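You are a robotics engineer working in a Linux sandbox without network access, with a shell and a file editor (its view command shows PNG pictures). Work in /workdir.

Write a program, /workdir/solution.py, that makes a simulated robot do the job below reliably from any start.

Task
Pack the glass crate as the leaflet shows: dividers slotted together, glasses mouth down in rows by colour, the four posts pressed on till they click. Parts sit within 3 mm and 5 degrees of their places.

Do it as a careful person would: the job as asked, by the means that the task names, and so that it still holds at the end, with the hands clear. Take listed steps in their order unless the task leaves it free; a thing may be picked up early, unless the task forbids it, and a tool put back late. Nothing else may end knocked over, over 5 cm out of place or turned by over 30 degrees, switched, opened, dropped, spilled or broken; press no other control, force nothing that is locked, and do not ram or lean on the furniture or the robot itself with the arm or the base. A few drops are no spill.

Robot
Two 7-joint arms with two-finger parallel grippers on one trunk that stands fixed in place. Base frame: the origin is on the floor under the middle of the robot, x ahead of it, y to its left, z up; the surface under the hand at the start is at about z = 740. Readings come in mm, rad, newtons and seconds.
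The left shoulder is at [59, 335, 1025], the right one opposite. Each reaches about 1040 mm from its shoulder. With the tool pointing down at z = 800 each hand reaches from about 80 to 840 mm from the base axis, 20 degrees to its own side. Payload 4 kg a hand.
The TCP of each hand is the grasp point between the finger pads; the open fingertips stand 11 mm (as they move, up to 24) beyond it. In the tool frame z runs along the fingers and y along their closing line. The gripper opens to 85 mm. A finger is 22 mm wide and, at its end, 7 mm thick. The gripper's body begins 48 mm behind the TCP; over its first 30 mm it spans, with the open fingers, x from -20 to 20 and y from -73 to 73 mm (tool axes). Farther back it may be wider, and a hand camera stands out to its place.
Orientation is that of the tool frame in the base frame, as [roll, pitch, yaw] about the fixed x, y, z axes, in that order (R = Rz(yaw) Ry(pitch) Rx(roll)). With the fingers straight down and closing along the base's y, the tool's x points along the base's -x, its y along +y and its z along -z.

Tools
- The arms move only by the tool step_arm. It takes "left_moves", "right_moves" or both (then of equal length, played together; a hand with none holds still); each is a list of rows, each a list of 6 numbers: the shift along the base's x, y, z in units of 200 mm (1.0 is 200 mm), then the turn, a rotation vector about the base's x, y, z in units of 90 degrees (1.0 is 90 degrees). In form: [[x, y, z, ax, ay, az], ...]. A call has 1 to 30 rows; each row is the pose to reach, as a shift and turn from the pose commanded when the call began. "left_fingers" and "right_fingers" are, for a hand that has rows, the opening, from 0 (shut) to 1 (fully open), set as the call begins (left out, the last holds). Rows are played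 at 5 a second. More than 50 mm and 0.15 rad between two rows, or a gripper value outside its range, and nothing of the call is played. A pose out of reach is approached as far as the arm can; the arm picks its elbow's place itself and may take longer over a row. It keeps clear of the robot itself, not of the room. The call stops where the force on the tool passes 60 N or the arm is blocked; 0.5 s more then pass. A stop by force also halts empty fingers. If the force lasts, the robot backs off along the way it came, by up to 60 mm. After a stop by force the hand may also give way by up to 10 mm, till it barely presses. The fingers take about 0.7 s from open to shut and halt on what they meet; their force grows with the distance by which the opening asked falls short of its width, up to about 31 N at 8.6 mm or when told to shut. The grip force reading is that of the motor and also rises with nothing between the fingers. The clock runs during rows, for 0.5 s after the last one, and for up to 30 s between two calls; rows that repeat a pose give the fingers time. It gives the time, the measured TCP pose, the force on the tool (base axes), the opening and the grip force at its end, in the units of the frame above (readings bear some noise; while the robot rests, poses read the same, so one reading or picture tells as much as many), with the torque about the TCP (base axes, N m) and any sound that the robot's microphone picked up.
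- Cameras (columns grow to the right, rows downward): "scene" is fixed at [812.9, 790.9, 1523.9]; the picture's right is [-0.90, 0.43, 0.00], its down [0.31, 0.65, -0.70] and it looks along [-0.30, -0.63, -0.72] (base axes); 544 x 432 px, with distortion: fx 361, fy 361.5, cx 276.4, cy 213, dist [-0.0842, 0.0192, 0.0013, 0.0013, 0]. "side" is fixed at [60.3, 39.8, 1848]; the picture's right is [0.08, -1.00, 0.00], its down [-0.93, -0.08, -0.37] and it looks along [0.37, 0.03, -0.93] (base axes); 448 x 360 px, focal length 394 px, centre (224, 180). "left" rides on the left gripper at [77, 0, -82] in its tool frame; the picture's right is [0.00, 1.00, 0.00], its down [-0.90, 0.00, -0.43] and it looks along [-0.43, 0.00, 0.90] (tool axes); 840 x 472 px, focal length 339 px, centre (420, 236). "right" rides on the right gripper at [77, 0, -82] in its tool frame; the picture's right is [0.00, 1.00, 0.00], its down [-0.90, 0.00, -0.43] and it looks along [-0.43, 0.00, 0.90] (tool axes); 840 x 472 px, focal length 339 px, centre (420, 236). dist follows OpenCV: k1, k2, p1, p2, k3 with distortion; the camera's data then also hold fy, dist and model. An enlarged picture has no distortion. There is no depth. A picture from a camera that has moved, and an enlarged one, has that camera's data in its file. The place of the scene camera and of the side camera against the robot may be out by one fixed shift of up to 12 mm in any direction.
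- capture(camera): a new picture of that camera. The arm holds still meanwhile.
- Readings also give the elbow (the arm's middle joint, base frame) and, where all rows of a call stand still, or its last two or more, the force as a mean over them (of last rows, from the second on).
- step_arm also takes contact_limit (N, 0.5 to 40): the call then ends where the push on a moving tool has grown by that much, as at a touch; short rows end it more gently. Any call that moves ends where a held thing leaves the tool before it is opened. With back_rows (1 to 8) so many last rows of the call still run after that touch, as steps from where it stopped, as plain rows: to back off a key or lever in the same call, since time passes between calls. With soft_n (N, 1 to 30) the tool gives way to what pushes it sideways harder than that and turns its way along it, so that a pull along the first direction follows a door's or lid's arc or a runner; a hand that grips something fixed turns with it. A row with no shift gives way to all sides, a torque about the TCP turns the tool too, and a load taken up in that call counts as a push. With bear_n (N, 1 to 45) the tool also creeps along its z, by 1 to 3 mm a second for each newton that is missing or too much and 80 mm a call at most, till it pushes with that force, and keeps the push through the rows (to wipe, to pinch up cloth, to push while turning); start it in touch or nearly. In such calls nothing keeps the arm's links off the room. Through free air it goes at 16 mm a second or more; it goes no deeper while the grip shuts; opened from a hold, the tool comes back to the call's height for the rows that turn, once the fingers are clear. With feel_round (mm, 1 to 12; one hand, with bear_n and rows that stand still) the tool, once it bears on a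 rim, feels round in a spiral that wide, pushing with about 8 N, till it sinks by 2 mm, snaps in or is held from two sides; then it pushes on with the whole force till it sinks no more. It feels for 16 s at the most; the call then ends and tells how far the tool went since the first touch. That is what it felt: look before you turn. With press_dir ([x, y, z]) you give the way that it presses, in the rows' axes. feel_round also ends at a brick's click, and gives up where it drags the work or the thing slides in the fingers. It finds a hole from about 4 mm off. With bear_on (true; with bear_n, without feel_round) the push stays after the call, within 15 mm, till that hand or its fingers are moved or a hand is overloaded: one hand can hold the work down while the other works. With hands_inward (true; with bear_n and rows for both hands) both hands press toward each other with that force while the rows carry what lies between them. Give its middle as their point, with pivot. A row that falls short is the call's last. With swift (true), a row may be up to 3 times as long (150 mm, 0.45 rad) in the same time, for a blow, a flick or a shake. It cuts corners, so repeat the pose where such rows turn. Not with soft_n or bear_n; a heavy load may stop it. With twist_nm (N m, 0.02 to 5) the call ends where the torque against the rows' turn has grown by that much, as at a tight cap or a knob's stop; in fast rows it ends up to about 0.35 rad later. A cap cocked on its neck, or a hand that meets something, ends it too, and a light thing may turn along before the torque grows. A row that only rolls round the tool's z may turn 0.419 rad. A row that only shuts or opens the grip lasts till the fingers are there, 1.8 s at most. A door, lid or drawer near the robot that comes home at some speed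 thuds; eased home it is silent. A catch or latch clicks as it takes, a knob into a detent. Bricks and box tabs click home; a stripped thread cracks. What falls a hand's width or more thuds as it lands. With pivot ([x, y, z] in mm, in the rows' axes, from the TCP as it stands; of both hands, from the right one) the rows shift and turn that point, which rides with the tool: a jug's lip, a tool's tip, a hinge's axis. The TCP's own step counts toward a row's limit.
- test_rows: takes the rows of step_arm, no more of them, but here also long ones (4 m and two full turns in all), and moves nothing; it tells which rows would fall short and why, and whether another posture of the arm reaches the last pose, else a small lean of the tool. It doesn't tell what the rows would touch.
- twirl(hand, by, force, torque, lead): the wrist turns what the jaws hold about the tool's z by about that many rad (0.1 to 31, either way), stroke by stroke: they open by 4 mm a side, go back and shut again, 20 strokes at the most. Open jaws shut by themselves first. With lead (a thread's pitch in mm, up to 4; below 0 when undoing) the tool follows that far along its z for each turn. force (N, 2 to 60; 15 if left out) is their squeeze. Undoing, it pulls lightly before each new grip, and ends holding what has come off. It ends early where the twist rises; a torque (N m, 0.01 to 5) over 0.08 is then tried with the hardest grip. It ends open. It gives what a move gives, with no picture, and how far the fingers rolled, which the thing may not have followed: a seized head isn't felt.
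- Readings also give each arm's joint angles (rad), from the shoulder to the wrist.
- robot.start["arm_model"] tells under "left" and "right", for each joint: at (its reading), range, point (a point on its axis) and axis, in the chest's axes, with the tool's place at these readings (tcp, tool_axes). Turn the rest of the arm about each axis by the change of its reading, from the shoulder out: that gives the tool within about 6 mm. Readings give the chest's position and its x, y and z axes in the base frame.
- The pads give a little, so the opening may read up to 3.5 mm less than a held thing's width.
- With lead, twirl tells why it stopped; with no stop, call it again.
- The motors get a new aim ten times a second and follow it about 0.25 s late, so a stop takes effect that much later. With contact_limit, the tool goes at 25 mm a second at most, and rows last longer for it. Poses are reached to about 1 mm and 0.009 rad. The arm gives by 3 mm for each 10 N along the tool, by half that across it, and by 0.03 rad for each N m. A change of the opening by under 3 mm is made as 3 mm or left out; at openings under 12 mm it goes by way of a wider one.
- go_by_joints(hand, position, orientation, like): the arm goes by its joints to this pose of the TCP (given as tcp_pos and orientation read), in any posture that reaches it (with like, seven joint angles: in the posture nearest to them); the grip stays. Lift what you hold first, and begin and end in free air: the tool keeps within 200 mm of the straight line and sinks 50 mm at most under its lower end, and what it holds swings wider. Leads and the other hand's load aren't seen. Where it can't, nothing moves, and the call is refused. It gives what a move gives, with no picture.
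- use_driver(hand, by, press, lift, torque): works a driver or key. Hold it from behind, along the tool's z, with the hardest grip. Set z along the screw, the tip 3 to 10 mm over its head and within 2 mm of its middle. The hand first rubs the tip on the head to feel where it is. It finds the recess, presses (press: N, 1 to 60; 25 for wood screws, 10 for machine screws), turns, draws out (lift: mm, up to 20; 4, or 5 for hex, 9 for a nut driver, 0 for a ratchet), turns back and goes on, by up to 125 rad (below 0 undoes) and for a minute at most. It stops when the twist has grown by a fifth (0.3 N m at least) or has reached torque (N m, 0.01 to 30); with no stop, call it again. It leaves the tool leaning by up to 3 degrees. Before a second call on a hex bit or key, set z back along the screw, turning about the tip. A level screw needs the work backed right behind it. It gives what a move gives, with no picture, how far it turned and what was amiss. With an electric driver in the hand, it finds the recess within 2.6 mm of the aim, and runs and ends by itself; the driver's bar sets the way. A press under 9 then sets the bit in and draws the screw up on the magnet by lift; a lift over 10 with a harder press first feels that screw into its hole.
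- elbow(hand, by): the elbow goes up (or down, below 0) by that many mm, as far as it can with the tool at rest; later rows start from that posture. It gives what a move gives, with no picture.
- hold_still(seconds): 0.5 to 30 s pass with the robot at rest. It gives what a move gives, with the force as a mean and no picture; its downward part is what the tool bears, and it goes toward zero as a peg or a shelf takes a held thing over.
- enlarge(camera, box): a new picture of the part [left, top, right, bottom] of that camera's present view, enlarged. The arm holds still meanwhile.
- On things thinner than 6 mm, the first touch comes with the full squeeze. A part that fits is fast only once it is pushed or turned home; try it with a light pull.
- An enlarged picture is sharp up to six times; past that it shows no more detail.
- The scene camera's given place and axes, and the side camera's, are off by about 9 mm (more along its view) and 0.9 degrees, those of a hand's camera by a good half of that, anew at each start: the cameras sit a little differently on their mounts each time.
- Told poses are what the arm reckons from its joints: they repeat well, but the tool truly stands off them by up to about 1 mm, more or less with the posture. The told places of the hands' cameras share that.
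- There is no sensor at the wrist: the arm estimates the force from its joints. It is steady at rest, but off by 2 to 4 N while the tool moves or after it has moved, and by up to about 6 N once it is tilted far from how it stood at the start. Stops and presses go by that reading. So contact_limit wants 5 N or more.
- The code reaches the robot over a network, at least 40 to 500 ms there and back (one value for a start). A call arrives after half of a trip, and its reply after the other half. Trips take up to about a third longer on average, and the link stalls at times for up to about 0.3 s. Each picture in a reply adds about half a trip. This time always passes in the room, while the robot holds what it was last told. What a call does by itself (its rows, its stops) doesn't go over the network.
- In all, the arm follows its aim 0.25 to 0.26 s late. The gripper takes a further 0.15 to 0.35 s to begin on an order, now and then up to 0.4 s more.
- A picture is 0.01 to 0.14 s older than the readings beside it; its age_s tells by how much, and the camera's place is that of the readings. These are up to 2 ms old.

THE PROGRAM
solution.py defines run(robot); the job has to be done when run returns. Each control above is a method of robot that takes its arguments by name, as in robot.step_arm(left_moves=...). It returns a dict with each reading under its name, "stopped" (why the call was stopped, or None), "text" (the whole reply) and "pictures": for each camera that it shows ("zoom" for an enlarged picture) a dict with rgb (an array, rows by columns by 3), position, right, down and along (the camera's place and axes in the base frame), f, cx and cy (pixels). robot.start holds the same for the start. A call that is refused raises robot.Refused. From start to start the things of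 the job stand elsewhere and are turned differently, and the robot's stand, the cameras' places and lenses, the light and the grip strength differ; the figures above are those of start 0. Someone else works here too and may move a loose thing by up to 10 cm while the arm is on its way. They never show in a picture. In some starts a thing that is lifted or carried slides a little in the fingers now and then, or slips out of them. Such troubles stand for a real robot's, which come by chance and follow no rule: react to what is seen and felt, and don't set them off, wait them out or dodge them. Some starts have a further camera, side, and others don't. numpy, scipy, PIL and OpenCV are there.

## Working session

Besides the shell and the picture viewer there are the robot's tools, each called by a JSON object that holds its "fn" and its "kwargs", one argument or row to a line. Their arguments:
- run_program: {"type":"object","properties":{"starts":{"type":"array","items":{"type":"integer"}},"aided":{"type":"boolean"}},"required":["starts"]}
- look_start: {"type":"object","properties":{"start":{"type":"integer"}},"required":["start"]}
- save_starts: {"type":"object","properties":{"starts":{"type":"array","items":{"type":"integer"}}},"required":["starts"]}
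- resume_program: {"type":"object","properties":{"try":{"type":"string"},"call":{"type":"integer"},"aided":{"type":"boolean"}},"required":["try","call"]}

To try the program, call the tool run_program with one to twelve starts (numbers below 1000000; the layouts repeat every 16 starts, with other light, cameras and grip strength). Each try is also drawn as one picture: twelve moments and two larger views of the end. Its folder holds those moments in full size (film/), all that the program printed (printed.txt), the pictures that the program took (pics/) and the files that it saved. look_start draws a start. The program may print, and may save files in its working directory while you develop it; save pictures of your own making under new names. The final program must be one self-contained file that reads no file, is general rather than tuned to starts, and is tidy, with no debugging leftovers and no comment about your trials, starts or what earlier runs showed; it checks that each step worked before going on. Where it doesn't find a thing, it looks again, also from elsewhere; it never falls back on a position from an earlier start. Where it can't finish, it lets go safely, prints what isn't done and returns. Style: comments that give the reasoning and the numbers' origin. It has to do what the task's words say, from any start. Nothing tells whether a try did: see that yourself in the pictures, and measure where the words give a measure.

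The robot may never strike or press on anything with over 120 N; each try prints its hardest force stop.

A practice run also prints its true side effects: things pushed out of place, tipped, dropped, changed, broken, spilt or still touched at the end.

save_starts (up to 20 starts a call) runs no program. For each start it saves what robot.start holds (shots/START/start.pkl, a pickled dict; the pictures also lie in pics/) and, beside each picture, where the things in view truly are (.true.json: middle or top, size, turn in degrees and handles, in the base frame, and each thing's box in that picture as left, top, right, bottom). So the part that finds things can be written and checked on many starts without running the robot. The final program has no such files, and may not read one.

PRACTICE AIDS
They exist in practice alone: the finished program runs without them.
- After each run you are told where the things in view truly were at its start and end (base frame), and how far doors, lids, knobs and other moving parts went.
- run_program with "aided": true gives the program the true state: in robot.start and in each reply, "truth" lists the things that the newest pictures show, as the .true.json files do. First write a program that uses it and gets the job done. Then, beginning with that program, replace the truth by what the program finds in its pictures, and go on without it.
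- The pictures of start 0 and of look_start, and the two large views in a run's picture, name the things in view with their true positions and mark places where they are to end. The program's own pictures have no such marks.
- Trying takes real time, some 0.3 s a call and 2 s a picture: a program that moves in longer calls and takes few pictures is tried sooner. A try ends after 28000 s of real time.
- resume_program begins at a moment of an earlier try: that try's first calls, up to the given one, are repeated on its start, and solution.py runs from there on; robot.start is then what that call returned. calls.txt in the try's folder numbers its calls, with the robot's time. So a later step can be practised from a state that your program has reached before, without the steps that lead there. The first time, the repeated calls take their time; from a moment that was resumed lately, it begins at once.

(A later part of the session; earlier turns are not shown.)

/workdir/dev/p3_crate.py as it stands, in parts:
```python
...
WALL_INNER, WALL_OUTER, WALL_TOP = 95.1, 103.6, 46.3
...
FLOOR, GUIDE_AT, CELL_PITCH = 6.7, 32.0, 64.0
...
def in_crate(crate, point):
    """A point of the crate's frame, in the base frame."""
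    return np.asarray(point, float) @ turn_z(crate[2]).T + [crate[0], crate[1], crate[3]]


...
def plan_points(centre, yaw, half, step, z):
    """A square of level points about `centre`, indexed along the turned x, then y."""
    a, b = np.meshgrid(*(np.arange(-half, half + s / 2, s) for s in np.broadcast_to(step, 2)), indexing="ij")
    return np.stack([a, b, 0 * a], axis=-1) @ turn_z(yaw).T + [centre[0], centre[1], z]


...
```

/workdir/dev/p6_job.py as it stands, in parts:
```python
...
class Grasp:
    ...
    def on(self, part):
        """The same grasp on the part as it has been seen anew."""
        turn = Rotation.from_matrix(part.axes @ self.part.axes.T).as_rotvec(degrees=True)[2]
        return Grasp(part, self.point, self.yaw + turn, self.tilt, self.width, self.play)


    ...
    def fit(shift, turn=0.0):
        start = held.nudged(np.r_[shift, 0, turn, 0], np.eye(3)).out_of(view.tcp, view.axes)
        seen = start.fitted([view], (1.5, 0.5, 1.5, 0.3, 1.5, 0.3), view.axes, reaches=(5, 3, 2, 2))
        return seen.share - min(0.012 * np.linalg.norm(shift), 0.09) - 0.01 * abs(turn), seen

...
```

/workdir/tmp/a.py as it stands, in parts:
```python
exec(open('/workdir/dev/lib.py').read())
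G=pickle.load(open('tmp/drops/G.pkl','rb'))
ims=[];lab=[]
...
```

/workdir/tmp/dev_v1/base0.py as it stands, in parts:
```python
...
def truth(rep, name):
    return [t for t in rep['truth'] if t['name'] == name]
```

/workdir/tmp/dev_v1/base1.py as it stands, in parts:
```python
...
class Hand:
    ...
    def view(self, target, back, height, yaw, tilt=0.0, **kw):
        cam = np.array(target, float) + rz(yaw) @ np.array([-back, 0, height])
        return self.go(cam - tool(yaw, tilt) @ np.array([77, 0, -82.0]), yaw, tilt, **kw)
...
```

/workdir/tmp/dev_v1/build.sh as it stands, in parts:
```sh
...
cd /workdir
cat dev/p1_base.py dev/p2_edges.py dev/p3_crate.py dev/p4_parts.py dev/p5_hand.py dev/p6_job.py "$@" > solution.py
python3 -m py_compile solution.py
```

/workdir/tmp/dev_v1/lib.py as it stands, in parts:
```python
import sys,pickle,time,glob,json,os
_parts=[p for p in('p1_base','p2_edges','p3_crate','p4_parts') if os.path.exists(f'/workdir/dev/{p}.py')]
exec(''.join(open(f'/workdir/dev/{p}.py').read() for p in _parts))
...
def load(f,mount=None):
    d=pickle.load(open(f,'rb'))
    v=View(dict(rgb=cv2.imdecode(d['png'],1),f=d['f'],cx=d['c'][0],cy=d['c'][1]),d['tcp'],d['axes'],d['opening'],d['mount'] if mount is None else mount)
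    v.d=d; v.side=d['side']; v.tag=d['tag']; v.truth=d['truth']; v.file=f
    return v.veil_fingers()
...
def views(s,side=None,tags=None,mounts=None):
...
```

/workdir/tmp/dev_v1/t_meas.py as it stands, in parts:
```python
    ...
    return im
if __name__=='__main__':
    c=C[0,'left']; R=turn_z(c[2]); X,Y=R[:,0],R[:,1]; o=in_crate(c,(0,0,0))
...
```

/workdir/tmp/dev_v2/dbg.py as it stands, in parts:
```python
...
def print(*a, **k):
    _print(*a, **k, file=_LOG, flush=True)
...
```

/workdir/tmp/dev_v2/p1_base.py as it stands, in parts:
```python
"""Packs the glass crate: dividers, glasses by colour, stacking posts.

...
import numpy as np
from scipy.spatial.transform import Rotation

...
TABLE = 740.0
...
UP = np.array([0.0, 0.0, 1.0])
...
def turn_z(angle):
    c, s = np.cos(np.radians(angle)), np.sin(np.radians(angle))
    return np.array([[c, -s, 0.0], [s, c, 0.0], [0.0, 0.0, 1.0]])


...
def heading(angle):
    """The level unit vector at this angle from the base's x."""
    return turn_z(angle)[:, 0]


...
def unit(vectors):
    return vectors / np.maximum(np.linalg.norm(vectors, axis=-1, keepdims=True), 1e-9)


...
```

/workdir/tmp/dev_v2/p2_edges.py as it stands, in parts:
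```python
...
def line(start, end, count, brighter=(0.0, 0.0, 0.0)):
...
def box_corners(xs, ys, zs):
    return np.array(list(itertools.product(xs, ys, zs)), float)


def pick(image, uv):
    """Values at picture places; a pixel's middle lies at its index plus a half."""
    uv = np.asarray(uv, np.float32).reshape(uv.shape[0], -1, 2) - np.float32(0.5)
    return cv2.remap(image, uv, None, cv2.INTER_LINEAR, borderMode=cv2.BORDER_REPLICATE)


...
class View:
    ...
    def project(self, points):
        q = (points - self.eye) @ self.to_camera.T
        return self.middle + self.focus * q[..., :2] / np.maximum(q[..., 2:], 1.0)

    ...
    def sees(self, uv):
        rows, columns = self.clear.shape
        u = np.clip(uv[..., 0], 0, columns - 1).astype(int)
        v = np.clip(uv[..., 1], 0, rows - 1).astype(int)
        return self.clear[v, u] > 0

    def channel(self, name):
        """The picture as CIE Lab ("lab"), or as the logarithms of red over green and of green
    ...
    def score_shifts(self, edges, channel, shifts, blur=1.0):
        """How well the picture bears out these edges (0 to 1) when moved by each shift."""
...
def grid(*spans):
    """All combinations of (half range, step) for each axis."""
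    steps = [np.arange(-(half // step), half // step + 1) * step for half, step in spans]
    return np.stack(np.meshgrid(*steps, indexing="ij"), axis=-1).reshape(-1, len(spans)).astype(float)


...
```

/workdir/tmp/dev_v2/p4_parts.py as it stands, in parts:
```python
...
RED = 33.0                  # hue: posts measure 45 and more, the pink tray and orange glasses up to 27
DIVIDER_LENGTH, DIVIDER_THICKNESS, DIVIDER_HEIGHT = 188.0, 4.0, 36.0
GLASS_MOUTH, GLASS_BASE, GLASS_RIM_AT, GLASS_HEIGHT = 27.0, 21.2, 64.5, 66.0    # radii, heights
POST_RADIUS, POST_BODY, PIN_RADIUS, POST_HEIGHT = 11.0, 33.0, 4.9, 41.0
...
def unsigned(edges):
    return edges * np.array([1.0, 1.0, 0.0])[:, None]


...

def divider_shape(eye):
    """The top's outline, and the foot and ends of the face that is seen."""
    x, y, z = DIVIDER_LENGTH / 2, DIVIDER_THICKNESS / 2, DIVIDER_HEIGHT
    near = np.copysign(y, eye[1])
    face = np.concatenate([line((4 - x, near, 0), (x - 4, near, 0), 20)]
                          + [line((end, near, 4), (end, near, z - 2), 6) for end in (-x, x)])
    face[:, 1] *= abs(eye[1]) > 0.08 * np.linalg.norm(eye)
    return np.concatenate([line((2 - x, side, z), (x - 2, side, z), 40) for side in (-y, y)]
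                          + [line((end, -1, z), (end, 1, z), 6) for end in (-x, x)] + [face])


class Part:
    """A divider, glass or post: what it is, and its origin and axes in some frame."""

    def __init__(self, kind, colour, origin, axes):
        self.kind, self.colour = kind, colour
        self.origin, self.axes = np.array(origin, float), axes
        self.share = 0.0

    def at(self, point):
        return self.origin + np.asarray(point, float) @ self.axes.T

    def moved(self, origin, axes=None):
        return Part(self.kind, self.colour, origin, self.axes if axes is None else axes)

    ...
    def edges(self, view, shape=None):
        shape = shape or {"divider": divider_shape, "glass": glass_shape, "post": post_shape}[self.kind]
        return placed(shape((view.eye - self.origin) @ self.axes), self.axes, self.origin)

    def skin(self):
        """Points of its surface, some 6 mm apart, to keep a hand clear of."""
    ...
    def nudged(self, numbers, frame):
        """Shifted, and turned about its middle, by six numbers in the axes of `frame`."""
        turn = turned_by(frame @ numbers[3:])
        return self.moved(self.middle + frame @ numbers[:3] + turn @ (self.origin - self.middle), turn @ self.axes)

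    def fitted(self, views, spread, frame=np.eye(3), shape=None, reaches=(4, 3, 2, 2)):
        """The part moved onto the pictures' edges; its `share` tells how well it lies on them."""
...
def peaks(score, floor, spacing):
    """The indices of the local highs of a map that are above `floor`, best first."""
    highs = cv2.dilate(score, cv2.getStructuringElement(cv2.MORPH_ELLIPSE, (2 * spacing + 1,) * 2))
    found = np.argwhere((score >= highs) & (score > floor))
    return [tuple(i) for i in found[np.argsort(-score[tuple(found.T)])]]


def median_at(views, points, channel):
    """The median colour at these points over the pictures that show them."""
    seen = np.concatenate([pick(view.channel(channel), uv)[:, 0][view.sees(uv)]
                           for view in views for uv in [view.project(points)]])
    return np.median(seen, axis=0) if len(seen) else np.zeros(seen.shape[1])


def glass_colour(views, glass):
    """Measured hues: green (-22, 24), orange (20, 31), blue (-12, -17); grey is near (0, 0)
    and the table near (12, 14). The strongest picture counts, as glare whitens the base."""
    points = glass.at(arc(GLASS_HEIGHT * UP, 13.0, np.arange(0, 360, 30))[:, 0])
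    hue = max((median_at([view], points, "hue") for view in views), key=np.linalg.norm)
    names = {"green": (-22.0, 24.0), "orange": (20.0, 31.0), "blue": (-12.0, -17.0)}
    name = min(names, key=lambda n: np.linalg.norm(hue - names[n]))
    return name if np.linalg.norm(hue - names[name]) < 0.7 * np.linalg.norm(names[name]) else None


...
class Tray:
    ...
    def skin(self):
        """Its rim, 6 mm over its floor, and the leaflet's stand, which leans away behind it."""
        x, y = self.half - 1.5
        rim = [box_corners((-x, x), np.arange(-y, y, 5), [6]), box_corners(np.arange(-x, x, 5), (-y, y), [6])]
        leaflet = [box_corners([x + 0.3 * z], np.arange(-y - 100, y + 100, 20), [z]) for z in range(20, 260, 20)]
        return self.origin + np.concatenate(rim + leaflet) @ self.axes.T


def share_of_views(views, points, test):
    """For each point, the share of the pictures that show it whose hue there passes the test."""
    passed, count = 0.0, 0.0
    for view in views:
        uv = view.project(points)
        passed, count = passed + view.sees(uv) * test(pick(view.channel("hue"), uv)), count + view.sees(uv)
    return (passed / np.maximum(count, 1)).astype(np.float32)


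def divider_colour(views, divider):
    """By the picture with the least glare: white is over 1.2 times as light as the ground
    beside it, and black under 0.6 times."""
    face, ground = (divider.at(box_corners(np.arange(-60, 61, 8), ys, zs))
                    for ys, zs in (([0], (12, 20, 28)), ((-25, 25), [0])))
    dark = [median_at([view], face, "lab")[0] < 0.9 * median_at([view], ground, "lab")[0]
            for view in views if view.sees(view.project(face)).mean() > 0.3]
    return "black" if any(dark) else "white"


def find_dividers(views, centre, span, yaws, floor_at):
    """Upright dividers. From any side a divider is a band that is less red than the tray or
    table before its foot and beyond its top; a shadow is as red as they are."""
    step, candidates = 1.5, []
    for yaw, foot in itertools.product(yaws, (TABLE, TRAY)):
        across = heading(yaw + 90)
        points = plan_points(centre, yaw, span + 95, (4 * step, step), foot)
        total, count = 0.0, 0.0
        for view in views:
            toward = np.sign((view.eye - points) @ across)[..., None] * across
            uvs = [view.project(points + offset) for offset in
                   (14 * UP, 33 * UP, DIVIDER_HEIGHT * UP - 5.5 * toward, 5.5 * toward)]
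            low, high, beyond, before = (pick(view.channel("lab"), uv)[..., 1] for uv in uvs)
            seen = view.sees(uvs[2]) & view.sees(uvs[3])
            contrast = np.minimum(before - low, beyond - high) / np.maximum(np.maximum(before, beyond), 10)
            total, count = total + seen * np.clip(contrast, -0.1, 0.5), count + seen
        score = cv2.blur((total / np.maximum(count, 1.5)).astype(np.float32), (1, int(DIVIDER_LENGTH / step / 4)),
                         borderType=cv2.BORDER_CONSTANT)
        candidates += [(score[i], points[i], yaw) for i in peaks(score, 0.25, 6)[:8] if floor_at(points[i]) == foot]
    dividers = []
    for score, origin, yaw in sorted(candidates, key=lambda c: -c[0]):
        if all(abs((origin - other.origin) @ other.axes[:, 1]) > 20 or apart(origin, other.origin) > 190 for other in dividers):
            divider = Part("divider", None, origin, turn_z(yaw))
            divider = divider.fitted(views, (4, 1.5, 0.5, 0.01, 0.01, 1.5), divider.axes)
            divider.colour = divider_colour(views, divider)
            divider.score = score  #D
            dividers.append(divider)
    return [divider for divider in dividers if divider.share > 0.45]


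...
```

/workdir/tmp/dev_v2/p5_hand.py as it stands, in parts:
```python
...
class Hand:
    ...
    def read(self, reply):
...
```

View /workdir/tmp/o.png

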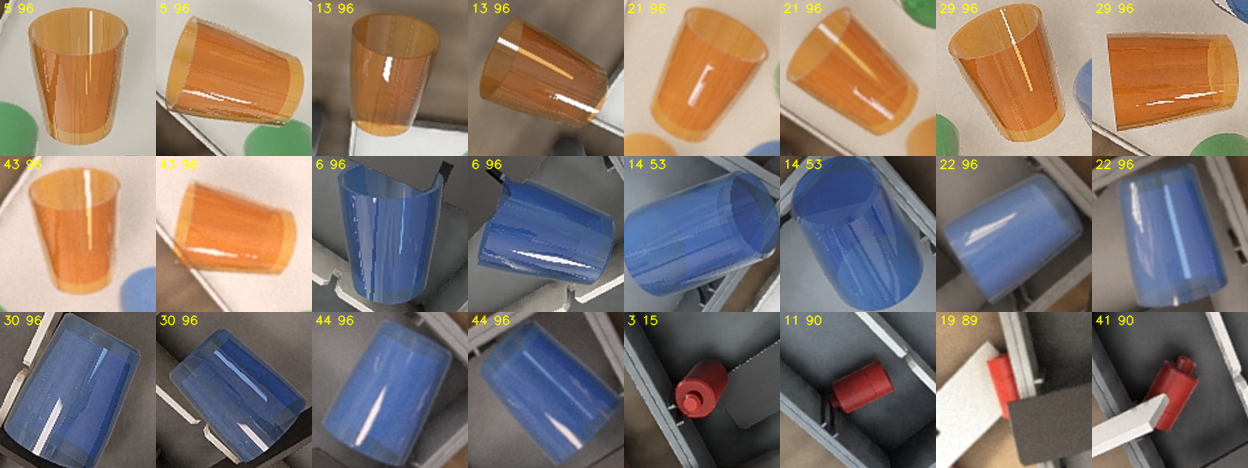

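```bash
cd /workdir && python3 - <<'E'
def sub(f,a,b):
    s=open(f).read(); assert s.count(a)==1,(f,a,s.count(a)); open(f,'w').write(s.replace(a,b))
f='dev/p4_parts.py'
s=open(f).read()
a=s.index('def divider_shape'); b=s.index('class Part')
s=s[:a]+'''def divider_shape(eye):
    """The outline of the face that is seen, and of the long side that is seen."""
    x, y, z = DIVIDER_LENGTH / 2, DIVIDER_THICKNESS / 2, DIVIDER_HEIGHT
    near = np.copysign(y, eye[1])
    upper, lower = (z, 0.0) if eye[2] > z / 2 else (0.0, z)
    face = np.concatenate([line((4 - x, near, lower), (x - 4, near, lower), 20)]
                          + [line((end, near, 4), (end, near, z - 4), 6) for end in (-x, x)])
    face[:, 1] *= abs(eye[1]) > 0.08 * np.linalg.norm(eye)
    side = np.concatenate([line((2 - x, -near, upper), (x - 2, -near, upper), 40)]
                          + [line((end, -1, upper), (end, 1, upper), 6) for end in (-x, x)])
    side[:, 1] *= abs(eye[2] - z / 2) > z / 2 + 0.3 * abs(eye[1])
    return np.concatenate([line((2 - x, near, upper), (x - 2, near, upper), 40), side, face])


def slot_shape(eye):
    """The sides of the two slots, which reach halfway down from a white divider's top."""
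    near = np.copysign(DIVIDER_THICKNESS / 2, eye[1])
    return np.concatenate([line((x + side, near, 20), (x + side, near, 32), 5)
                           for x in (-GUIDE_AT, GUIDE_AT) for side in (-2.3, 2.3)])


'''+s[b:]
s=s.replace('''    names = {"green": (-22.0, 24.0), "orange": (20.0, 31.0), "blue": (-12.0, -17.0)}
    name = min(names, key=lambda n: np.linalg.norm(hue - names[n]))
    return name if np.linalg.norm(hue - names[name]) < 0.7 * np.linalg.norm(names[name]) else None''','''    name = min(HUES, key=lambda n: np.linalg.norm(hue - HUES[n]))
    return name if np.linalg.norm(hue - HUES[name]) < 0.7 * np.linalg.norm(HUES[name]) else None''')
s=s.replace('''    """Measured hues: green (-22, 24), orange (20, 31), blue (-12, -17); grey is near (0, 0)
    and the table near (12, 14). The strongest picture counts, as glare whitens the base."""''','''    """By the picture with the strongest hue, as glare whitens the base."""''')
s=s.replace('''DIVIDER_LENGTH, DIVIDER_THICKNESS, DIVIDER_HEIGHT = ''','''# The glasses' hues; grey is near (0, 0) and the table near (12, 14).
HUES = {"green": (-22.0, 24.0), "orange": (20.0, 31.0), "blue": (-12.0, -17.0)}
DIVIDER_LENGTH, DIVIDER_THICKNESS, DIVIDER_HEIGHT = ''')
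open(f,'w').write(s)
E
git init -q . 2>/dev/null; rm -rf .git
mv dev/p6_job.py dev/p7_job.py; mv dev/p5_hand.py dev/p6_hand.py
cat > dev/p5_strays.py <<'E'
# ---------------------------------------------------------------------------
# Finding parts that have fallen, and may lie in any way
# ---------------------------------------------------------------------------
FREE_POSE = (4, 4, 4, 8, 8, 8)
LOWEST, HIGHEST = TABLE - 3.0, TABLE + 115.0        # a part may lie on the packed crate


def axes_about(z):
    """Axes with this z; their y is level."""
    y = unit(np.cross(UP, z)) if abs(z[2]) < 0.9999 else heading(90)
    return np.stack([np.cross(y, z), y, z], axis=1)


def all_directions(count):
    heights = np.linspace(1, -1, count)
    return [np.sqrt(1 - z * z) * heading(137.5 * n) + z * UP for n, z in enumerate(heights)]


def support(views, edges_in, shifts=np.zeros((1, 3)), blur=1.0):
    """How well all pictures bear out the edges that edges_in(view) gives, for each shift."""
    return np.mean([view.score_shifts(unsigned(edges_in(view)), "lab", shifts, blur) for view in views], axis=0)


def showing(views, place):
    """The pictures that have this place well inside their frame."""
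    return [view for view in views if np.all(np.abs(view.project(place) - view.middle) < view.middle - 15)]


def has_colour(hue, colour):
    if colour == "red":
        return hue[..., 0] > RED
    way, strength = unit(np.array(HUES[colour])), np.linalg.norm(HUES[colour])
    return (hue @ way > 0.72 * strength) & (unit(hue) @ way > np.cos(np.radians(28)))


def coloured_lumps(views, centre, span, colour, size):
    """The middles of lumps of about this size that have the colour in all pictures of them."""
    step = size / 7
    layers = []
    heights = np.arange(TABLE + step / 2, HIGHEST, step)
    for z in heights:
        points = plan_points(centre, 0.0, span, step, z)
        layers.append(share_of_views(views, points, lambda hue: has_colour(hue, colour), 2) > 0.7)
    filled = uniform_filter(np.float32(layers), 7, mode="constant")
    return [np.r_[points[i][:2], heights[filled[:, i[0], i[1]].argmax()]] for i in peaks(filled.max(axis=0), 0.3, 5)[:3]]


def find_fallen_round(views, centre, span, kind, colour):
    """Glasses or posts: each lump of their colour is tried with its axis every 17 degrees."""
    size = 2 * GLASS_BASE if kind == "glass" else 2 * POST_RADIUS
    shifts = grid(*[(size / 4, size / 12)] * 3)
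    found = []
    for lump in coloured_lumps(views, centre, span, colour, size):
        near, starts = showing(views, lump), []
        for direction in all_directions(140):
            part = Part(kind, colour, lump, axes_about(direction))
            part.origin += lump - part.middle
            scores = support(near, part.edges, shifts, 2.0)
            starts.append((scores.max(), part.moved(part.origin + shifts[scores.argmax()])))
        starts = [part for _, part in sorted(starts, key=lambda start: -start[0])[:5]]
        starts += [part.nudged(np.array([0, 0, 0, 0, 180.0, 0]), part.axes) for part in starts[:2]]
        fits = [part.fitted(near, FREE_POSE, reaches=(8, 6, 4, 3, 2, 2)) for part in starts] if len(near) > 1 else []
        found += sorted(fits, key=lambda fit: -fit.share - support(near, fit.edges)[0])[:1]
    return found


def straight_edges(view):
    """The rays to both ends of each long straight edge that has something grey at its side."""
    lab = view.channel("lab")
    plain = np.uint8(np.clip(2.5 * lab[..., 0], 0, 255)), np.uint8(np.clip(60 + 3 * lab[..., 1], 0, 255))
    found = [cv2.createLineSegmentDetector().detect(image)[0] for image in plain]
    ends = np.concatenate([np.zeros((0, 1, 4))] + [lines for lines in found if lines is not None]).reshape(-1, 2, 2) + 0.5
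    ends = ends[np.linalg.norm(ends[:, 1] - ends[:, 0], axis=1) > 45]
    middles, across = ends.mean(axis=1)[:, None], unit(ends[:, 1] - ends[:, 0])[:, None, ::-1] * [1, -1]
    beside = middles + across * np.array([[-3.0], [3.0]])
    grey = (np.linalg.norm(pick(view.channel("hue"), beside), axis=-1) < 13) & view.sees(beside)
    ends = ends[grey.any(axis=1)]
    return unit(np.concatenate([(ends - view.middle) / view.focus, np.ones((len(ends), 2, 1))], axis=-1) @ view.to_camera)


def lines_in_space(views, centre, span):
    """Stretches of line over the table that two pictures agree on, by their two ends."""
    rays, lines = [straight_edges(view) for view in views], [np.zeros((0, 2, 3))]
    for a, b in itertools.permutations(range(len(views)), 2):
        # An edge and the eye span a plane; the other picture's rays meet it at the line's ends.
        normals = unit(np.cross(rays[b][:, 0], rays[b][:, 1]))
        steepness = np.einsum("aek,bk->abe", rays[a], normals)
        reach = (normals @ (views[b].eye - views[a].eye))[:, None] / np.where(np.abs(steepness) < 0.1, np.nan, steepness)
        ends = views[a].eye + reach[..., None] * rays[a][:, None]
        along, middle = ends[:, :, 1] - ends[:, :, 0], ends.mean(axis=2)
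        length = np.linalg.norm(along, axis=-1)
        overlap = np.einsum("abk,bk->ab", unit(middle - views[b].eye), unit(rays[b].sum(axis=1)))
        good = ((ends[..., 2].min(axis=-1) > LOWEST) & (ends[..., 2].max(axis=-1) < HIGHEST) & (length > 40)
                & (length < DIVIDER_LENGTH + 6) & (np.abs(along[..., 2]) < 0.5 * length)
                & (np.abs(middle[..., :2] - centre[:2]).max(axis=-1) < span)
                & (overlap > np.einsum("bk,bk->b", rays[b][:, 0], unit(rays[b].sum(axis=1)))))
        lines.append(ends[good])
    return np.concatenate(lines)


def divider_on_line(views, ends):
    """The likeliest divider that has this line for a long edge, and its score."""
    middle, along = ends.mean(axis=0), unit(ends[1] - ends[0])
    frame = axes_about(along)
    edge = line(*ends, 20)
    angles = np.radians(np.arange(0, 360, 4))
    ways = np.cos(angles)[:, None] * frame[:, 0] + np.sin(angles)[:, None] * frame[:, 1]
    ways = ways[middle[2] + DIVIDER_HEIGHT * ways[:, 2] > LOWEST]
    up = ways[support(views, lambda _: edge, DIVIDER_HEIGHT * ways).argmax()]
    divider = Part("divider", None, middle, np.stack([along, np.cross(up, along), up], axis=1))
    shifts = grid((98 - np.linalg.norm(ends[1] - ends[0]) / 2, 1.5)) * along
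    outline = [divider.at(corners) for corners in ([(-94, 0, 4), (-94, 0, 32)], [(94, 0, 4), (94, 0, 32)],
                                                   [(-90, 0, 0), (90, 0, 0)], [(-90, 0, 36), (90, 0, 36)])]
    scores = np.prod([support(views, lambda _: line(*side, 12), shifts, 1.5) for side in outline], axis=0)
    return scores.max(), divider.moved(middle + shifts[scores.argmax()])


def find_fallen_dividers(views, centre, span):
    """Dividers, by long edges that several pictures agree on. The slots tell them from other
    strips, and tell which way up they belong."""
    lines = lines_in_space(views, np.asarray(centre), span)
    merits = [support(showing(views, ends.mean(axis=0)) or views, lambda _: line(*ends, 20))[0]
              + np.linalg.norm(ends[1] - ends[0]) / 1000 for ends in lines]
    starts = [divider_on_line(showing(views, ends.mean(axis=0)) or views, ends) for ends in lines[np.argsort(merits)[-200:]]]
    print('lines', len(lines))  #D
    tried, found = [], []
    for _, start in sorted(starts, key=lambda start: -start[0]):
        near = showing(views, start.middle)
        if len(tried) < 12 and len(near) > 1 and all(np.linalg.norm(start.middle - other) > 6 for other in tried):
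            tried.append(start.middle)
            divider = start.fitted(near, FREE_POSE, reaches=(5, 4, 3, 2, 2))
            flipped = divider.nudged(np.array([0, 0, 0, 180.0, 0, 0]), divider.axes)
            slots = [support(near, lambda view: way.edges(view, slot_shape))[0] for way in (divider, flipped)]
            divider.colour = flipped.colour = divider_colour(near, divider)
            flipped.share = divider.share
            divider.slots = flipped.slots = (max(slots), min(slots))  #D
            if abs(slots[0] - slots[1]) > 0.15:
                found.append(divider if (slots[0] > slots[1]) == (divider.colour == "white") else flipped)
    return found


E
sed -i 's/^from scipy.spatial.transform import Rotation/from scipy.ndimage import uniform_filter\nfrom scipy.spatial.transform import Rotation/' dev/p1_base.py
sed -i "s/'p4_parts') if/'p4_parts','p5_strays') if/" dev/lib.py
python3 - <<'E'
def sub(f,a,b):
    s=open(f).read(); assert s.count(a)==1,(f,a,s.count(a)); open(f,'w').write(s.replace(a,b))
f='/workdir/dev/p4_parts.py'
sub(f,'''def share_of_views(views, points, test):
    """For each point, the share of the pictures that show it whose hue there passes the test."""''','''def share_of_views(views, points, test, least=1):
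    """For each point, the share of the pictures that show it, counted as no fewer than `least`,
    whose hue there passes the test."""''')
sub(f,'(passed / np.maximum(count, 1))','(passed / np.maximum(count, least))')
E
cat > dev/t_stray.py <<'E'
exec(open('/workdir/dev/lib.py').read())
from multiprocessing import Pool
cv2.setNumThreads(1)
G=pickle.load(open('tmp/drops/G.pkl','rb'))
def one(i):
    global print
    s,fs,t=G[i]; vs=[load(f) for f in fs]; out=[]; print=lambda *a:out.append(' '.join(map(str,a)))
    c=np.mean([v.eye for v in vs],axis=0)[:2]; t0=time.time()
    kind=t['name'].split()[1]; col=t['name'].split()[0].replace('stacking','red')
    F=find_fallen_dividers(vs,c,330) if kind=='divider' else find_fallen_round(vs,c,330,kind,col)
    T=[x for v in vs for x in v.truth if kind in x['name']]
    r=f"{i} {t['name'][:9]} tilt {t['tilt']} {time.time()-t0:.0f}s {''.join(out)}:"
    seen=[]
    for p in sorted(F,key=lambda p:-p.share):
        if any(np.linalg.norm(p.middle-q.middle)<15 for q in seen): continue
        seen.append(p)
        m=p.at((0,0,20.5)) if kind=='post' else p.middle
        x=min(T,key=lambda x:np.linalg.norm(x['centre']-m)); e=np.linalg.norm(x['centre']-m)
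        tag='*' if x['centre']==t['centre'] and e<15 else ('' if e<15 else 'X')
        r+=f" |{tag}{p.colour[0]} {e:.0f}mm {p.lean-x['tilt']:.0f}° {p.share:.2f}/{support(showing(vs,p.middle),p.edges)[0]:.2f}"+(' %.2f-%.2f'%p.slots if kind=='divider' else '')
    return r
if __name__=='__main__':
    with Pool(os.cpu_count()) as P:
        for r in P.map(one,[i for i,g in enumerate(G) if any(k in g[2]['name'] for k in sys.argv[1:]) and i!=23]): sys.stdout.write(r+'\n')
E
nproc; OMP_NUM_THREADS=1 python3 dev/t_stray.py divider
```

```text
2
0 white div tilt 86 1s lines 374: |*w 1mm 1° 0.88/0.89 0.93-0.12 |Xw 138mm 53° 0.67/0.69 0.79-0.58
1 black div tilt 90 1s lines 163: |*w 1mm -1° 0.82/0.75 0.81-0.11 |w 1mm 0° 0.70/0.74 0.77-0.13 |Xw 15mm 10° 0.68/0.63 0.42-0.13
2 black div tilt 93 1s lines 349: |w 1mm 0° 0.87/0.70 0.64-0.12
8 white div tilt 90 1s lines 379: |*w 1mm 2° 0.97/0.89 0.93-0.16 |w 4mm 7° 0.67/0.54 0.40-0.21
9 black div tilt 0 1s lines 363: |*b 0mm 1° 0.97/0.75 0.62-0.43 |w 1mm 1° 0.80/0.80 0.90-0.19 |Xw 136mm 158° 0.71/0.58 0.56-0.31
10 black div tilt 4 1s lines 422: |b 1mm 1° 0.98/0.78 0.75-0.43 |*b 1mm 1° 0.95/0.77 0.73-0.51 |w 1mm 1° 0.77/0.79 0.86-0.18
16 white div tilt 86 1s lines 328: |*w 1mm 6° 0.76/0.86 0.89-0.21
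17 black div tilt 90 1s lines 196: |*b 1mm -3° 0.74/0.79 0.73-0.21 |w 1mm 7° 0.61/0.66 0.72-0.21 |w 2mm 8° 0.58/0.71 0.85-0.12
18 black div tilt 89 1s lines 221: |*b 0mm 0° 0.82/0.66 0.55-0.19
24 white div tilt 96 1s lines 421: |b 3mm 174° 0.80/0.75 0.64-0.49 |*w 0mm -1° 0.72/0.88 0.92-0.12 |w 3mm 6° 0.64/0.59 0.57-0.23 |Xw 22mm 121° 0.55/0.54 0.50-0.31 |Xb 23mm 6° 0.53/0.49 0.67-0.44
25 black div tilt 90 1s lines 178: |*b 1mm 1° 0.96/0.77 0.72-0.19 |w 1mm 2° 0.74/0.77 0.78-0.13
26 black div tilt 8 1s lines 454: |Xb 102mm 175° 0.89/0.71 0.72-0.54 |w 3mm 2° 0.78/0.77 0.63-0.44 |Xw 105mm 161° 0.73/0.66 0.59-0.41 |w 1mm -6° 0.66/0.75 0.88-0.14
32 white div tilt 93 1s lines 283: |*w 1mm -5° 0.85/0.87 0.89-0.13 |Xb 82mm 83° 0.58/0.53 0.58-0.38
33 black div tilt 110 1s lines 288: |*b 1mm 1° 0.80/0.77 0.81-0.20 |w 2mm -7° 0.69/0.71 0.76-0.12 |b 11mm 6° 0.63/0.59 0.63-0.48
34 black div tilt 89 1s lines 188: |*b 0mm -1° 0.87/0.75 0.74-0.17 |b 1mm 1° 0.85/0.75 0.82-0.22 |Xw 76mm 90° 0.56/0.56 0.62-0.40 |Xb 17mm 0° 0.54/0.60 0.46-0.20
38 white div tilt 15 1s lines 294: |*w 1mm 0° 0.94/0.78 0.73-0.51 |b 1mm 179° 0.88/0.72 0.66-0.49
39 black div tilt 68 1s lines 180: |*b 1mm -0° 0.89/0.74 0.71-0.13 |w 2mm 1° 0.63/0.48 0.56-0.24 |Xb 134mm -36° 0.38/0.47 0.54-0.38 |Xb 272mm 108° 0.37/0.46 0.30-0.14
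40 black div tilt 90 1s lines 350: |Xw 105mm 170° 0.69/0.62 0.57-0.34
```

```bash
cd /workdir && python3 - <<'E'
f='dev/p5_strays.py'
s=open(f).read()
a=s.index('def find_fallen_dividers')
s=s[:a]+'''def in_crate_wall(crate, part):
    """Whether a part would run through the crate's wall, whose straight edges are like a divider's."""
    x, y, z = np.abs((part.skin() - in_crate(crate, (0, 0, 0))) @ turn_z(crate[2])).T
    return np.mean((np.abs(np.maximum(x, y) - 99) < 7) & (z < WALL_TOP + 2)) > 0.15


def find_fallen_dividers(views, centre, span, crate):
    """Dividers, by long edges that several pictures agree on. The slots tell them from other
    strips, and tell which way up they belong."""
    lines = lines_in_space(views, np.asarray(centre), span)
    starts = [divider_on_line(near, ends) for ends in lines[:800] for near in [showing(views, ends.mean(axis=0))] if len(near) > 1]
    print('lines', len(lines))  #D
    tried, found = [], []
    for _, start in sorted(starts, key=lambda start: -start[0]):
        near = showing(views, start.middle)
        if (len(tried) < 25 and len(near) > 1 and not in_crate_wall(crate, start)
                and all(np.linalg.norm(start.middle - other) > 6 for other in tried)):
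            tried.append(start.middle)
            # Each edge is a pair of lines, 4 mm apart, so there are several fair fits close by.
            fits = [start.nudged(np.array([0, aside, 0, roll, 0, 0.0]), start.axes).fitted(near, FREE_POSE)
                    for aside in (-2, 2) for roll in (-6, 0, 6)]
            divider = max(fits, key=lambda fit: fit.share)
            flipped = divider.nudged(np.array([0, 0, 0, 180.0, 0, 0]), divider.axes)
            flipped.share = divider.share
            slots = [support(near, lambda view: way.edges(view, slot_shape))[0] for way in (divider, flipped)]
            divider.colour = flipped.colour = divider_colour(near, divider)
            divider.slots = flipped.slots = (max(slots), min(slots))  #D
            if abs(slots[0] - slots[1]) > 0.12 and max(slots) > 0.45 and not in_crate_wall(crate, divider):
                found.append(divider if (slots[0] > slots[1]) == (divider.colour == "white") else flipped)
    return found


'''
open(f,'w').write(s)
f='dev/t_stray.py'
s=open(f).read()
s=s.replace("F=find_fallen_dividers(vs,c,330)","C=[x for x in truth(s) if 'crate' in x['name']][0]; C=np.array([*C['centre'][:2],C['yaw'],740.])\n    F=find_fallen_dividers(vs,c,330,C)")
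s=s.replace("(' %.2f-%.2f'%p.slots if","(' %.2f-%.2f'%p.slots+(' %s'%x['name'][0]+str([round(median_at([v],p.at(box_corners(np.arange(-60, 61, 8),[0],(12,20,28))),'lab')[0]/np.median(v.channel('lab')[...,0][v.clear>0]),1).item() for v in vs]).replace(' ','') if e<15 else '') if")
s=s.replace("round(median_at","np.round(median_at").replace(",1).item()",",1).astype(float).round(1).item()")
open(f,'w').write(s)
E
OMP_NUM_THREADS=1 python3 dev/t_stray.py divider
```

```text
0 white div tilt 86 4s lines 374: |*w 1mm 1° 0.89/0.89 0.92-0.12 w[2.0,1.9,2.0] |b 1mm 1° 0.84/0.69 0.65-0.52 b[0.7,0.3,0.4] |Xb 121mm 125° 0.62/0.63 0.65-0.53 |Xb 129mm 124° 0.58/0.60 0.68-0.55
1 black div tilt 90 4s lines 163: |*w 1mm -1° 0.82/0.75 0.81-0.11 b[0.7,0.7,0.4] |w 1mm 0° 0.71/0.74 0.77-0.13 w[1.8,1.7,1.6]
2 black div tilt 93 5s lines 349: |w 1mm 0° 0.87/0.70 0.64-0.12 w[2.0,2.2,2.2] |Xb 67mm 55° 0.58/0.49 0.56-0.35
8 white div tilt 90 5s lines 379: |*w 1mm 2° 0.97/0.89 0.93-0.16 w[1.9,2.0,2.0] |w 1mm 1° 0.93/0.65 0.55-0.26 w[1.3,1.3,1.3] |Xb 227mm -51° 0.64/0.50 0.67-0.47 |Xb 234mm -51° 0.64/0.51 0.68-0.48 |Xw 36mm 132° 0.64/0.59 0.65-0.48 |Xb 197mm 54° 0.61/0.53 0.69-0.54 |Xb 163mm -50° 0.51/0.52 0.52-0.37
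9 black div tilt 0 5s lines 363: |*b 0mm 1° 0.97/0.75 0.62-0.43 b[0.3,0.5,0.2] |w 1mm 1° 0.81/0.80 0.90-0.19 w[1.8,1.7,1.8] |Xw 136mm 158° 0.71/0.58 0.55-0.31 |Xw 150mm 44° 0.66/0.58 0.58-0.42 |Xw 120mm 13° 0.60/0.58 0.59-0.41 |Xb 184mm 139° 0.54/0.52 0.61-0.43 |Xb 167mm 43° 0.52/0.50 0.62-0.45
10 black div tilt 4 5s lines 422: |b 1mm 1° 0.99/0.78 0.75-0.43 b[0.2,0.7,0.2] |*b 1mm 1° 0.96/0.76 0.73-0.51 b[0.3,0.5,0.3] |w 1mm 1° 0.77/0.79 0.86-0.18 w[1.9,1.7,1.7] |Xb 102mm 171° 0.68/0.53 0.69-0.54 |Xb 114mm 170° 0.66/0.54 0.67-0.54
16 white div tilt 86 5s lines 328: |*w 1mm 6° 0.77/0.86 0.89-0.21 w[1.6,1.8,1.8] |w 1mm 1° 0.71/0.63 0.64-0.49 w[1.6,1.8,1.7]
17 black div tilt 90 4s lines 196: |*b 4mm 3° 0.79/0.76 0.69-0.20 b[0.6,0.7,0.4] |w 1mm 1° 0.65/0.64 0.64-0.23 w[1.5,1.4,1.3] |w 2mm 8° 0.59/0.71 0.86-0.12 w[1.5,1.4,1.3] |Xw 117mm 62° 0.50/0.52 0.56-0.40
18 black div tilt 89 4s lines 221: |*b 0mm -0° 0.84/0.66 0.55-0.19 b[0.6,0.7,0.5] |Xb 176mm -45° 0.66/0.45 0.59-0.40
24 white div tilt 96 4s lines 421: |w 2mm 1° 0.88/0.72 0.57-0.22 w[1.3,0.0,1.4] |b 7mm 179° 0.85/0.75 0.69-0.56 b[0.6,0.5,0.6] |*w 0mm -1° 0.73/0.88 0.92-0.12 w[1.7,1.6,1.7] |Xw 16mm 120° 0.70/0.53 0.53-0.30 |Xb 21mm 5° 0.58/0.49 0.67-0.43 |Xb 205mm 140° 0.49/0.48 0.64-0.50
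25 black div tilt 90 4s lines 178: |*b 1mm 1° 0.97/0.77 0.72-0.19 b[0.6,0.6,0.3] |w 1mm 2° 0.75/0.77 0.78-0.13 w[1.5,1.4,1.3] |Xw 84mm 169° 0.72/0.58 0.58-0.41 |Xw 90mm 169° 0.68/0.56 0.55-0.39 |Xw 186mm 86° 0.57/0.44 0.57-0.41 |Xb 110mm 5° 0.56/0.48 0.73-0.58 |Xw 84mm 31° 0.47/0.49 0.56-0.42 |Xb 165mm -44° 0.43/0.42 0.48-0.36
26 black div tilt 8 5s lines 454: |*b 1mm -0° 0.92/0.72 0.73-0.40 b[0.3,0.9,0.3] |w 0mm 0° 0.88/0.80 0.64-0.50 w[0.9,0.9,1.3] |w 1mm -1° 0.84/0.77 0.89-0.14 w[1.6,1.8,1.8] |Xw 171mm 31° 0.67/0.58 0.62-0.49
32 white div tilt 93 5s lines 283: |*w 1mm -5° 0.86/0.87 0.89-0.13 w[1.6,1.6,1.6] |Xw 66mm 25° 0.60/0.50 0.66-0.52
33 black div tilt 110 5s lines 288: |*b 1mm 1° 0.81/0.77 0.81-0.20 b[0.6,0.5,0.6] |w 1mm -1° 0.81/0.73 0.76-0.16 w[1.5,1.3,1.4] |Xw 84mm 13° 0.67/0.57 0.74-0.59 |Xw 86mm 13° 0.66/0.58 0.75-0.58
34 black div tilt 89 4s lines 188: |*b 0mm -1° 0.87/0.75 0.74-0.17 b[0.6,0.7,0.3] |b 1mm 1° 0.86/0.75 0.82-0.22 b[0.6,0.5,0.5] |w 2mm -0° 0.80/0.71 0.75-0.14 w[1.4,1.5,1.3] |Xw 74mm 87° 0.60/0.52 0.70-0.55 |Xb 82mm -84° 0.60/0.48 0.78-0.51 |Xw 76mm 87° 0.57/0.53 0.54-0.40 |Xb 17mm -0° 0.56/0.60 0.46-0.20
38 white div tilt 15 4s lines 294: |*w 1mm 0° 0.94/0.78 0.73-0.51 w[1.9,1.9,1.9] |b 1mm 180° 0.91/0.73 0.65-0.50 b[0.7,0.6,0.6] |Xw 21mm 150° 0.56/0.49 0.52-0.40 |Xw 19mm 11° 0.52/0.47 0.64-0.31 |Xw 38mm 131° 0.49/0.45 0.52-0.39
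39 black div tilt 68 4s lines 180: |*b 1mm -0° 0.89/0.74 0.71-0.13 b[0.6,0.5,0.5] |Xb 18mm 171° 0.61/0.51 0.54-0.36
40 black div tilt 90 5s lines 350: |*w 1mm -2° 0.81/0.61 0.58-0.12 b[0.8,0.8,0.6] |Xb 21mm 157° 0.50/0.51 0.50-0.34 |Xw 183mm 36° 0.44/0.43 0.63-0.42 |Xw 191mm -55° 0.41/0.51 0.45-0.22
```

```bash
cd /workdir && python3 - <<'E'
f='dev/p4_parts.py'
s=open(f).read()
a=s.index('def divider_shape'); b=s.index('def slot_shape')
s=s[:a]+'''def divider_shape(eye):
    """The outline, and the edge between face and long side where that side is well in view."""
    x, y, z = DIVIDER_LENGTH / 2, DIVIDER_THICKNESS / 2, DIVIDER_HEIGHT
    near = np.copysign(y, eye[1])
    upper, lower = (z, 0.0) if eye[2] > z / 2 else (0.0, z)
    over = abs(eye[2] - z / 2) - z / 2              # above 0 a long side is seen
    face = np.concatenate([line((4 - x, near, lower), (x - 4, near, lower), 20)]
                          + [line((end, rim, 4), (end, rim, z - 4), 6)
                             for end in (-x, x) for rim in [-near if eye[0] / end > 1 else near]])
    face[:, 1] *= abs(eye[1]) > 0.08 * np.linalg.norm(eye)
    side = np.concatenate([line((2 - x, near, upper), (x - 2, near, upper), 40)]
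                          + [line((end, -1, upper), (end, 1, upper), 6) for end in (-x, x)])
    side[:, 1] *= over > 0.7 * abs(eye[1])
    rim = -near if over > 0 else near
    return np.concatenate([line((2 - x, rim, upper), (x - 2, rim, upper), 40), side, face])


'''+s[b:]
a=s.index('def divider_colour'); b=s.index('def find_dividers')
s=s[:a]+'''def divider_colour(views, divider):
    """White is over 1.2 times as light as the picture's median, and black under 0.9 times even
    in glare; the middle one of the pictures counts."""
    face = divider.at(box_corners(np.arange(-60, 61, 8), [0], (12, 20, 28)))
    lightness = [median_at([view], face, "lab")[0] / np.median(view.channel("lab")[view.clear > 0, 0])
                 for view in views if view.sees(view.project(face)).mean() > 0.3]
    divider.light = lightness  #D
    return "black" if np.median(lightness or [0]) < 1.0 else "white"


'''+s[b:]
open(f,'w').write(s)
f='dev/p5_strays.py'
s=open(f).read()
s=s.replace("if abs(slots[0] - slots[1]) > 0.12 and max(slots) > 0.45 and not in_crate_wall(crate, divider):","if abs(slots[0] - slots[1]) > 0.12 and merit(near, divider) > 1.36 and not in_crate_wall(crate, divider):")
s=s.replace('''def showing(''','''def merit(views, part):
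    """Of a fitted part, 0 to 2."""
    return part.share + support(views, part.edges)[0]


def showing(''')
s=s.replace("key=lambda fit: -fit.share - support(near, fit.edges)[0])[:1]","key=lambda fit: -merit(near, fit))[:1]")
open(f,'w').write(s)
f='dev/t_stray.py'
s=open(f).read()
a=s.index("+(' %.2f-%.2f'"); b=s.index("\n    return r")
s=s[:a]+"+('!COL' if kind=='divider' and e<15 and p.colour[0]!=x['name'][0] else '')"+s[b:]
open(f,'w').write(s)
E
OMP_NUM_THREADS=1 python3 dev/t_stray.py divider glass post | sed 's/lines [0-9]*//; s/ div / /'; cat dev/t_find.py
```

```text
0 white tilt 86 5s : |*w 1mm -0° 0.92/0.89 |b 1mm 1° 0.87/0.70
1 black tilt 90 4s : |*b 1mm 8° 0.92/0.77 |w 1mm -1° 0.84/0.76
2 black tilt 93 5s : |w 0mm 0° 0.96/0.71
3 stacking  tilt 15 5s : |*r 1mm -1° 0.92/0.86 |Xr 152mm -2° 0.87/0.83 |Xr 59mm 46° 0.80/0.64
4 green gla tilt 0 4s : |g 1mm 1° 0.82/0.49 |Xg 19mm 136° 0.48/0.46
5 orange gl tilt 96 5s : |o 1mm 1° 0.83/0.75 |*o 1mm 1° 0.75/0.74 |o 1mm 2° 0.57/0.60
6 blue glas tilt 96 6s : |*b 1mm 1° 0.72/0.67 |Xb 26mm 142° 0.38/0.46 |b 5mm 17° 0.37/0.50
7 orange gl tilt 0 6s : |o 0mm 2° 0.72/0.72 |Xo 30mm 120° 0.45/0.50
8 white tilt 90 5s : |*w 2mm -4° 0.95/0.89 |w 1mm 1° 0.93/0.65
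9 black tilt 0 5s : |*b 1mm 1° 0.95/0.75 |w 1mm -3° 0.88/0.80
10 black tilt 4 6s : |b 1mm 1° 0.98/0.78 |*b 1mm 1° 0.96/0.76 |w 4mm 0° 0.76/0.78
11 stacking  tilt 90 5s : |Xr 176mm -4° 0.98/0.82 |*r 1mm -4° 0.92/0.84 |Xr 163mm -44° 0.59/0.66
12 green gla tilt 0 4s : |g 2mm 1° 0.78/0.65 |Xg 21mm 83° 0.53/0.51
13 orange gl tilt 96 5s : |o 2mm 1° 0.76/0.63 |*o 2mm 1° 0.72/0.67
14 blue glas tilt 53 6s : |b 2mm 1° 0.73/0.51 |Xb 29mm 143° 0.36/0.47
15 orange gl tilt 4 6s : |o 1mm -1° 0.87/0.67 |o 7mm 12° 0.47/0.47
16 white tilt 86 5s : |*w 1mm 2° 0.96/0.87
17 black tilt 90 5s : |*b 0mm 3° 0.89/0.80 |w 2mm 1° 0.81/0.73
18 black tilt 89 5s : |*b 1mm -4° 0.76/0.65
19 stacking  tilt 89 5s : |r 2mm 5° 0.95/0.80 |Xr 56mm 1° 0.90/0.71 |Xr 87mm -42° 0.80/0.70
20 green gla tilt 0 3s : |*g 1mm 1° 0.72/0.73 |Xg 18mm 149° 0.44/0.34
21 orange gl tilt 96 4s : |o 2mm 2° 0.68/0.73 |*o 1mm 1° 0.63/0.74
22 blue glas tilt 96 2s : |*b 1mm 2° 0.72/0.69
24 white tilt 96 5s : |*w 1mm -0° 0.94/0.89 |w 2mm 1° 0.88/0.72
25 black tilt 90 5s : |*b 0mm -6° 0.95/0.77 |w 1mm 0° 0.87/0.78
26 black tilt 8 6s : |w 1mm -1° 0.94/0.79 |*b 1mm -0° 0.91/0.72 |b 0mm 176° 0.88/0.80!COL
27 stacking  tilt 0 4s : |Xr 131mm 35° 0.75/0.65
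28 green gla tilt 4 3s : |*g 1mm -0° 0.87/0.73 |g 1mm 2° 0.80/0.72
29 orange gl tilt 96 6s : |*o 1mm 1° 0.82/0.76 |o 2mm 1° 0.78/0.57 |o 1mm 1° 0.76/0.76
30 blue glas tilt 96 6s : |*b 1mm 2° 0.67/0.71
31 orange gl tilt 0 6s : |o 1mm 1° 0.83/0.70 |Xo 19mm 56° 0.46/0.47
32 white tilt 93 5s : |*w 0mm -1° 0.97/0.88
33 black tilt 110 5s : |w 1mm -1° 0.96/0.76 |*b 1mm 1° 0.83/0.77
34 black tilt 89 5s : |w 2mm -1° 0.97/0.74 |*b 1mm -4° 0.91/0.75 |b 1mm 1° 0.85/0.75
35 stacking  tilt 90 5s : |*r 1mm -3° 0.94/0.85 |Xr 44mm -2° 0.92/0.74
36 blue glas tilt 0 4s : |*b 1mm 1° 0.79/0.71
37 orange gl tilt 0 5s : |*o 1mm 2° 0.66/0.76 |Xo 36mm 39° 0.48/0.53
38 white tilt 15 5s : |*w 1mm 0° 0.94/0.78 |b 1mm 180° 0.90/0.75
39 black tilt 68 5s : |w 3mm 1° 0.91/0.52 |*b 1mm -1° 0.83/0.73
40 black tilt 90 5s : |*b 1mm 2° 0.87/0.61
41 stacking  tilt 90 5s : |Xr 178mm 3° 0.97/0.81 |Xr 192mm -5° 0.96/0.64
42 green gla tilt 0 6s : |g 2mm 2° 0.72/0.66 |Xg 29mm 54° 0.45/0.43
43 orange gl tilt 96 6s : |o 1mm 1° 0.69/0.74 |*o 1mm -0° 0.61/0.74 |Xo 27mm 68° 0.42/0.48
44 blue glas tilt 96 6s : |*b 1mm 1° 0.66/0.68 |Xb 18mm 149° 0.43/0.50 |Xb 21mm 83° 0.38/0.45
45 orange gl tilt 0 6s : |*o 2mm 2° 0.70/0.75 |o 2mm 0° 0.61/0.71 |Xo 19mm 142° 0.45/0.50
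exec(open('/workdir/dev/lib.py').read())
M,C=pickle.load(open('/workdir/tmp/mounts.pkl','rb'))
what=sys.argv[1]
def sets():
    for s in sorted(RUNS): yield s,views(s,'left',('survey',),M),truth(s)
    for r,a in (('009_start5',6),('009_start5',20),('009_start5',57),('009_start9',52),('009_start9',64)):
        V=[load(glob.glob('/workdir/runs/%s/w%03d*'%(r,a+k))[0]) for k in range(3)]
        yield r,V,[t for v in V for t in v.truth]
for s,V,T in sets():
    t0=time.time()
    tray=Tray(V,(500,350),330)
    if what=='d':
        D=find_dividers(V,tray.origin,190,bearing(tray.axes[:,1])+np.arange(-4,4.1,1.),tray.floor_at); tr=[t for t in T if t['name'].endswith('divider')]
        o=[]
        for d in D:
            t=min(tr,key=lambda t:apart(t['centre'],d.origin)); e=((d.middle-t['centre'])@d.axes)[:2]
            o.append('%s%.2f/%.2f %s'%(d.colour[0],d.score,d.share,'ok' if np.abs(e).max()<2.5 and d.colour in t['name'] else np.round(e)))
        print(s,*o,'%.1fs'%(time.time()-t0),sep=' | ')
    if what=='p':
        P=find_posts(V,(400,380),330,tray.floor_at)
        print(s,*['(%.0f,%.0f,%.0f) %s %.2f/%.2f'%(*p.middle,'up' if p.lean<45 else '%.0f'%bearing(p.axes[:,2]),p.score,p.share) for p in P],'%.1fs'%(time.time()-t0),sep=' | ')
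```

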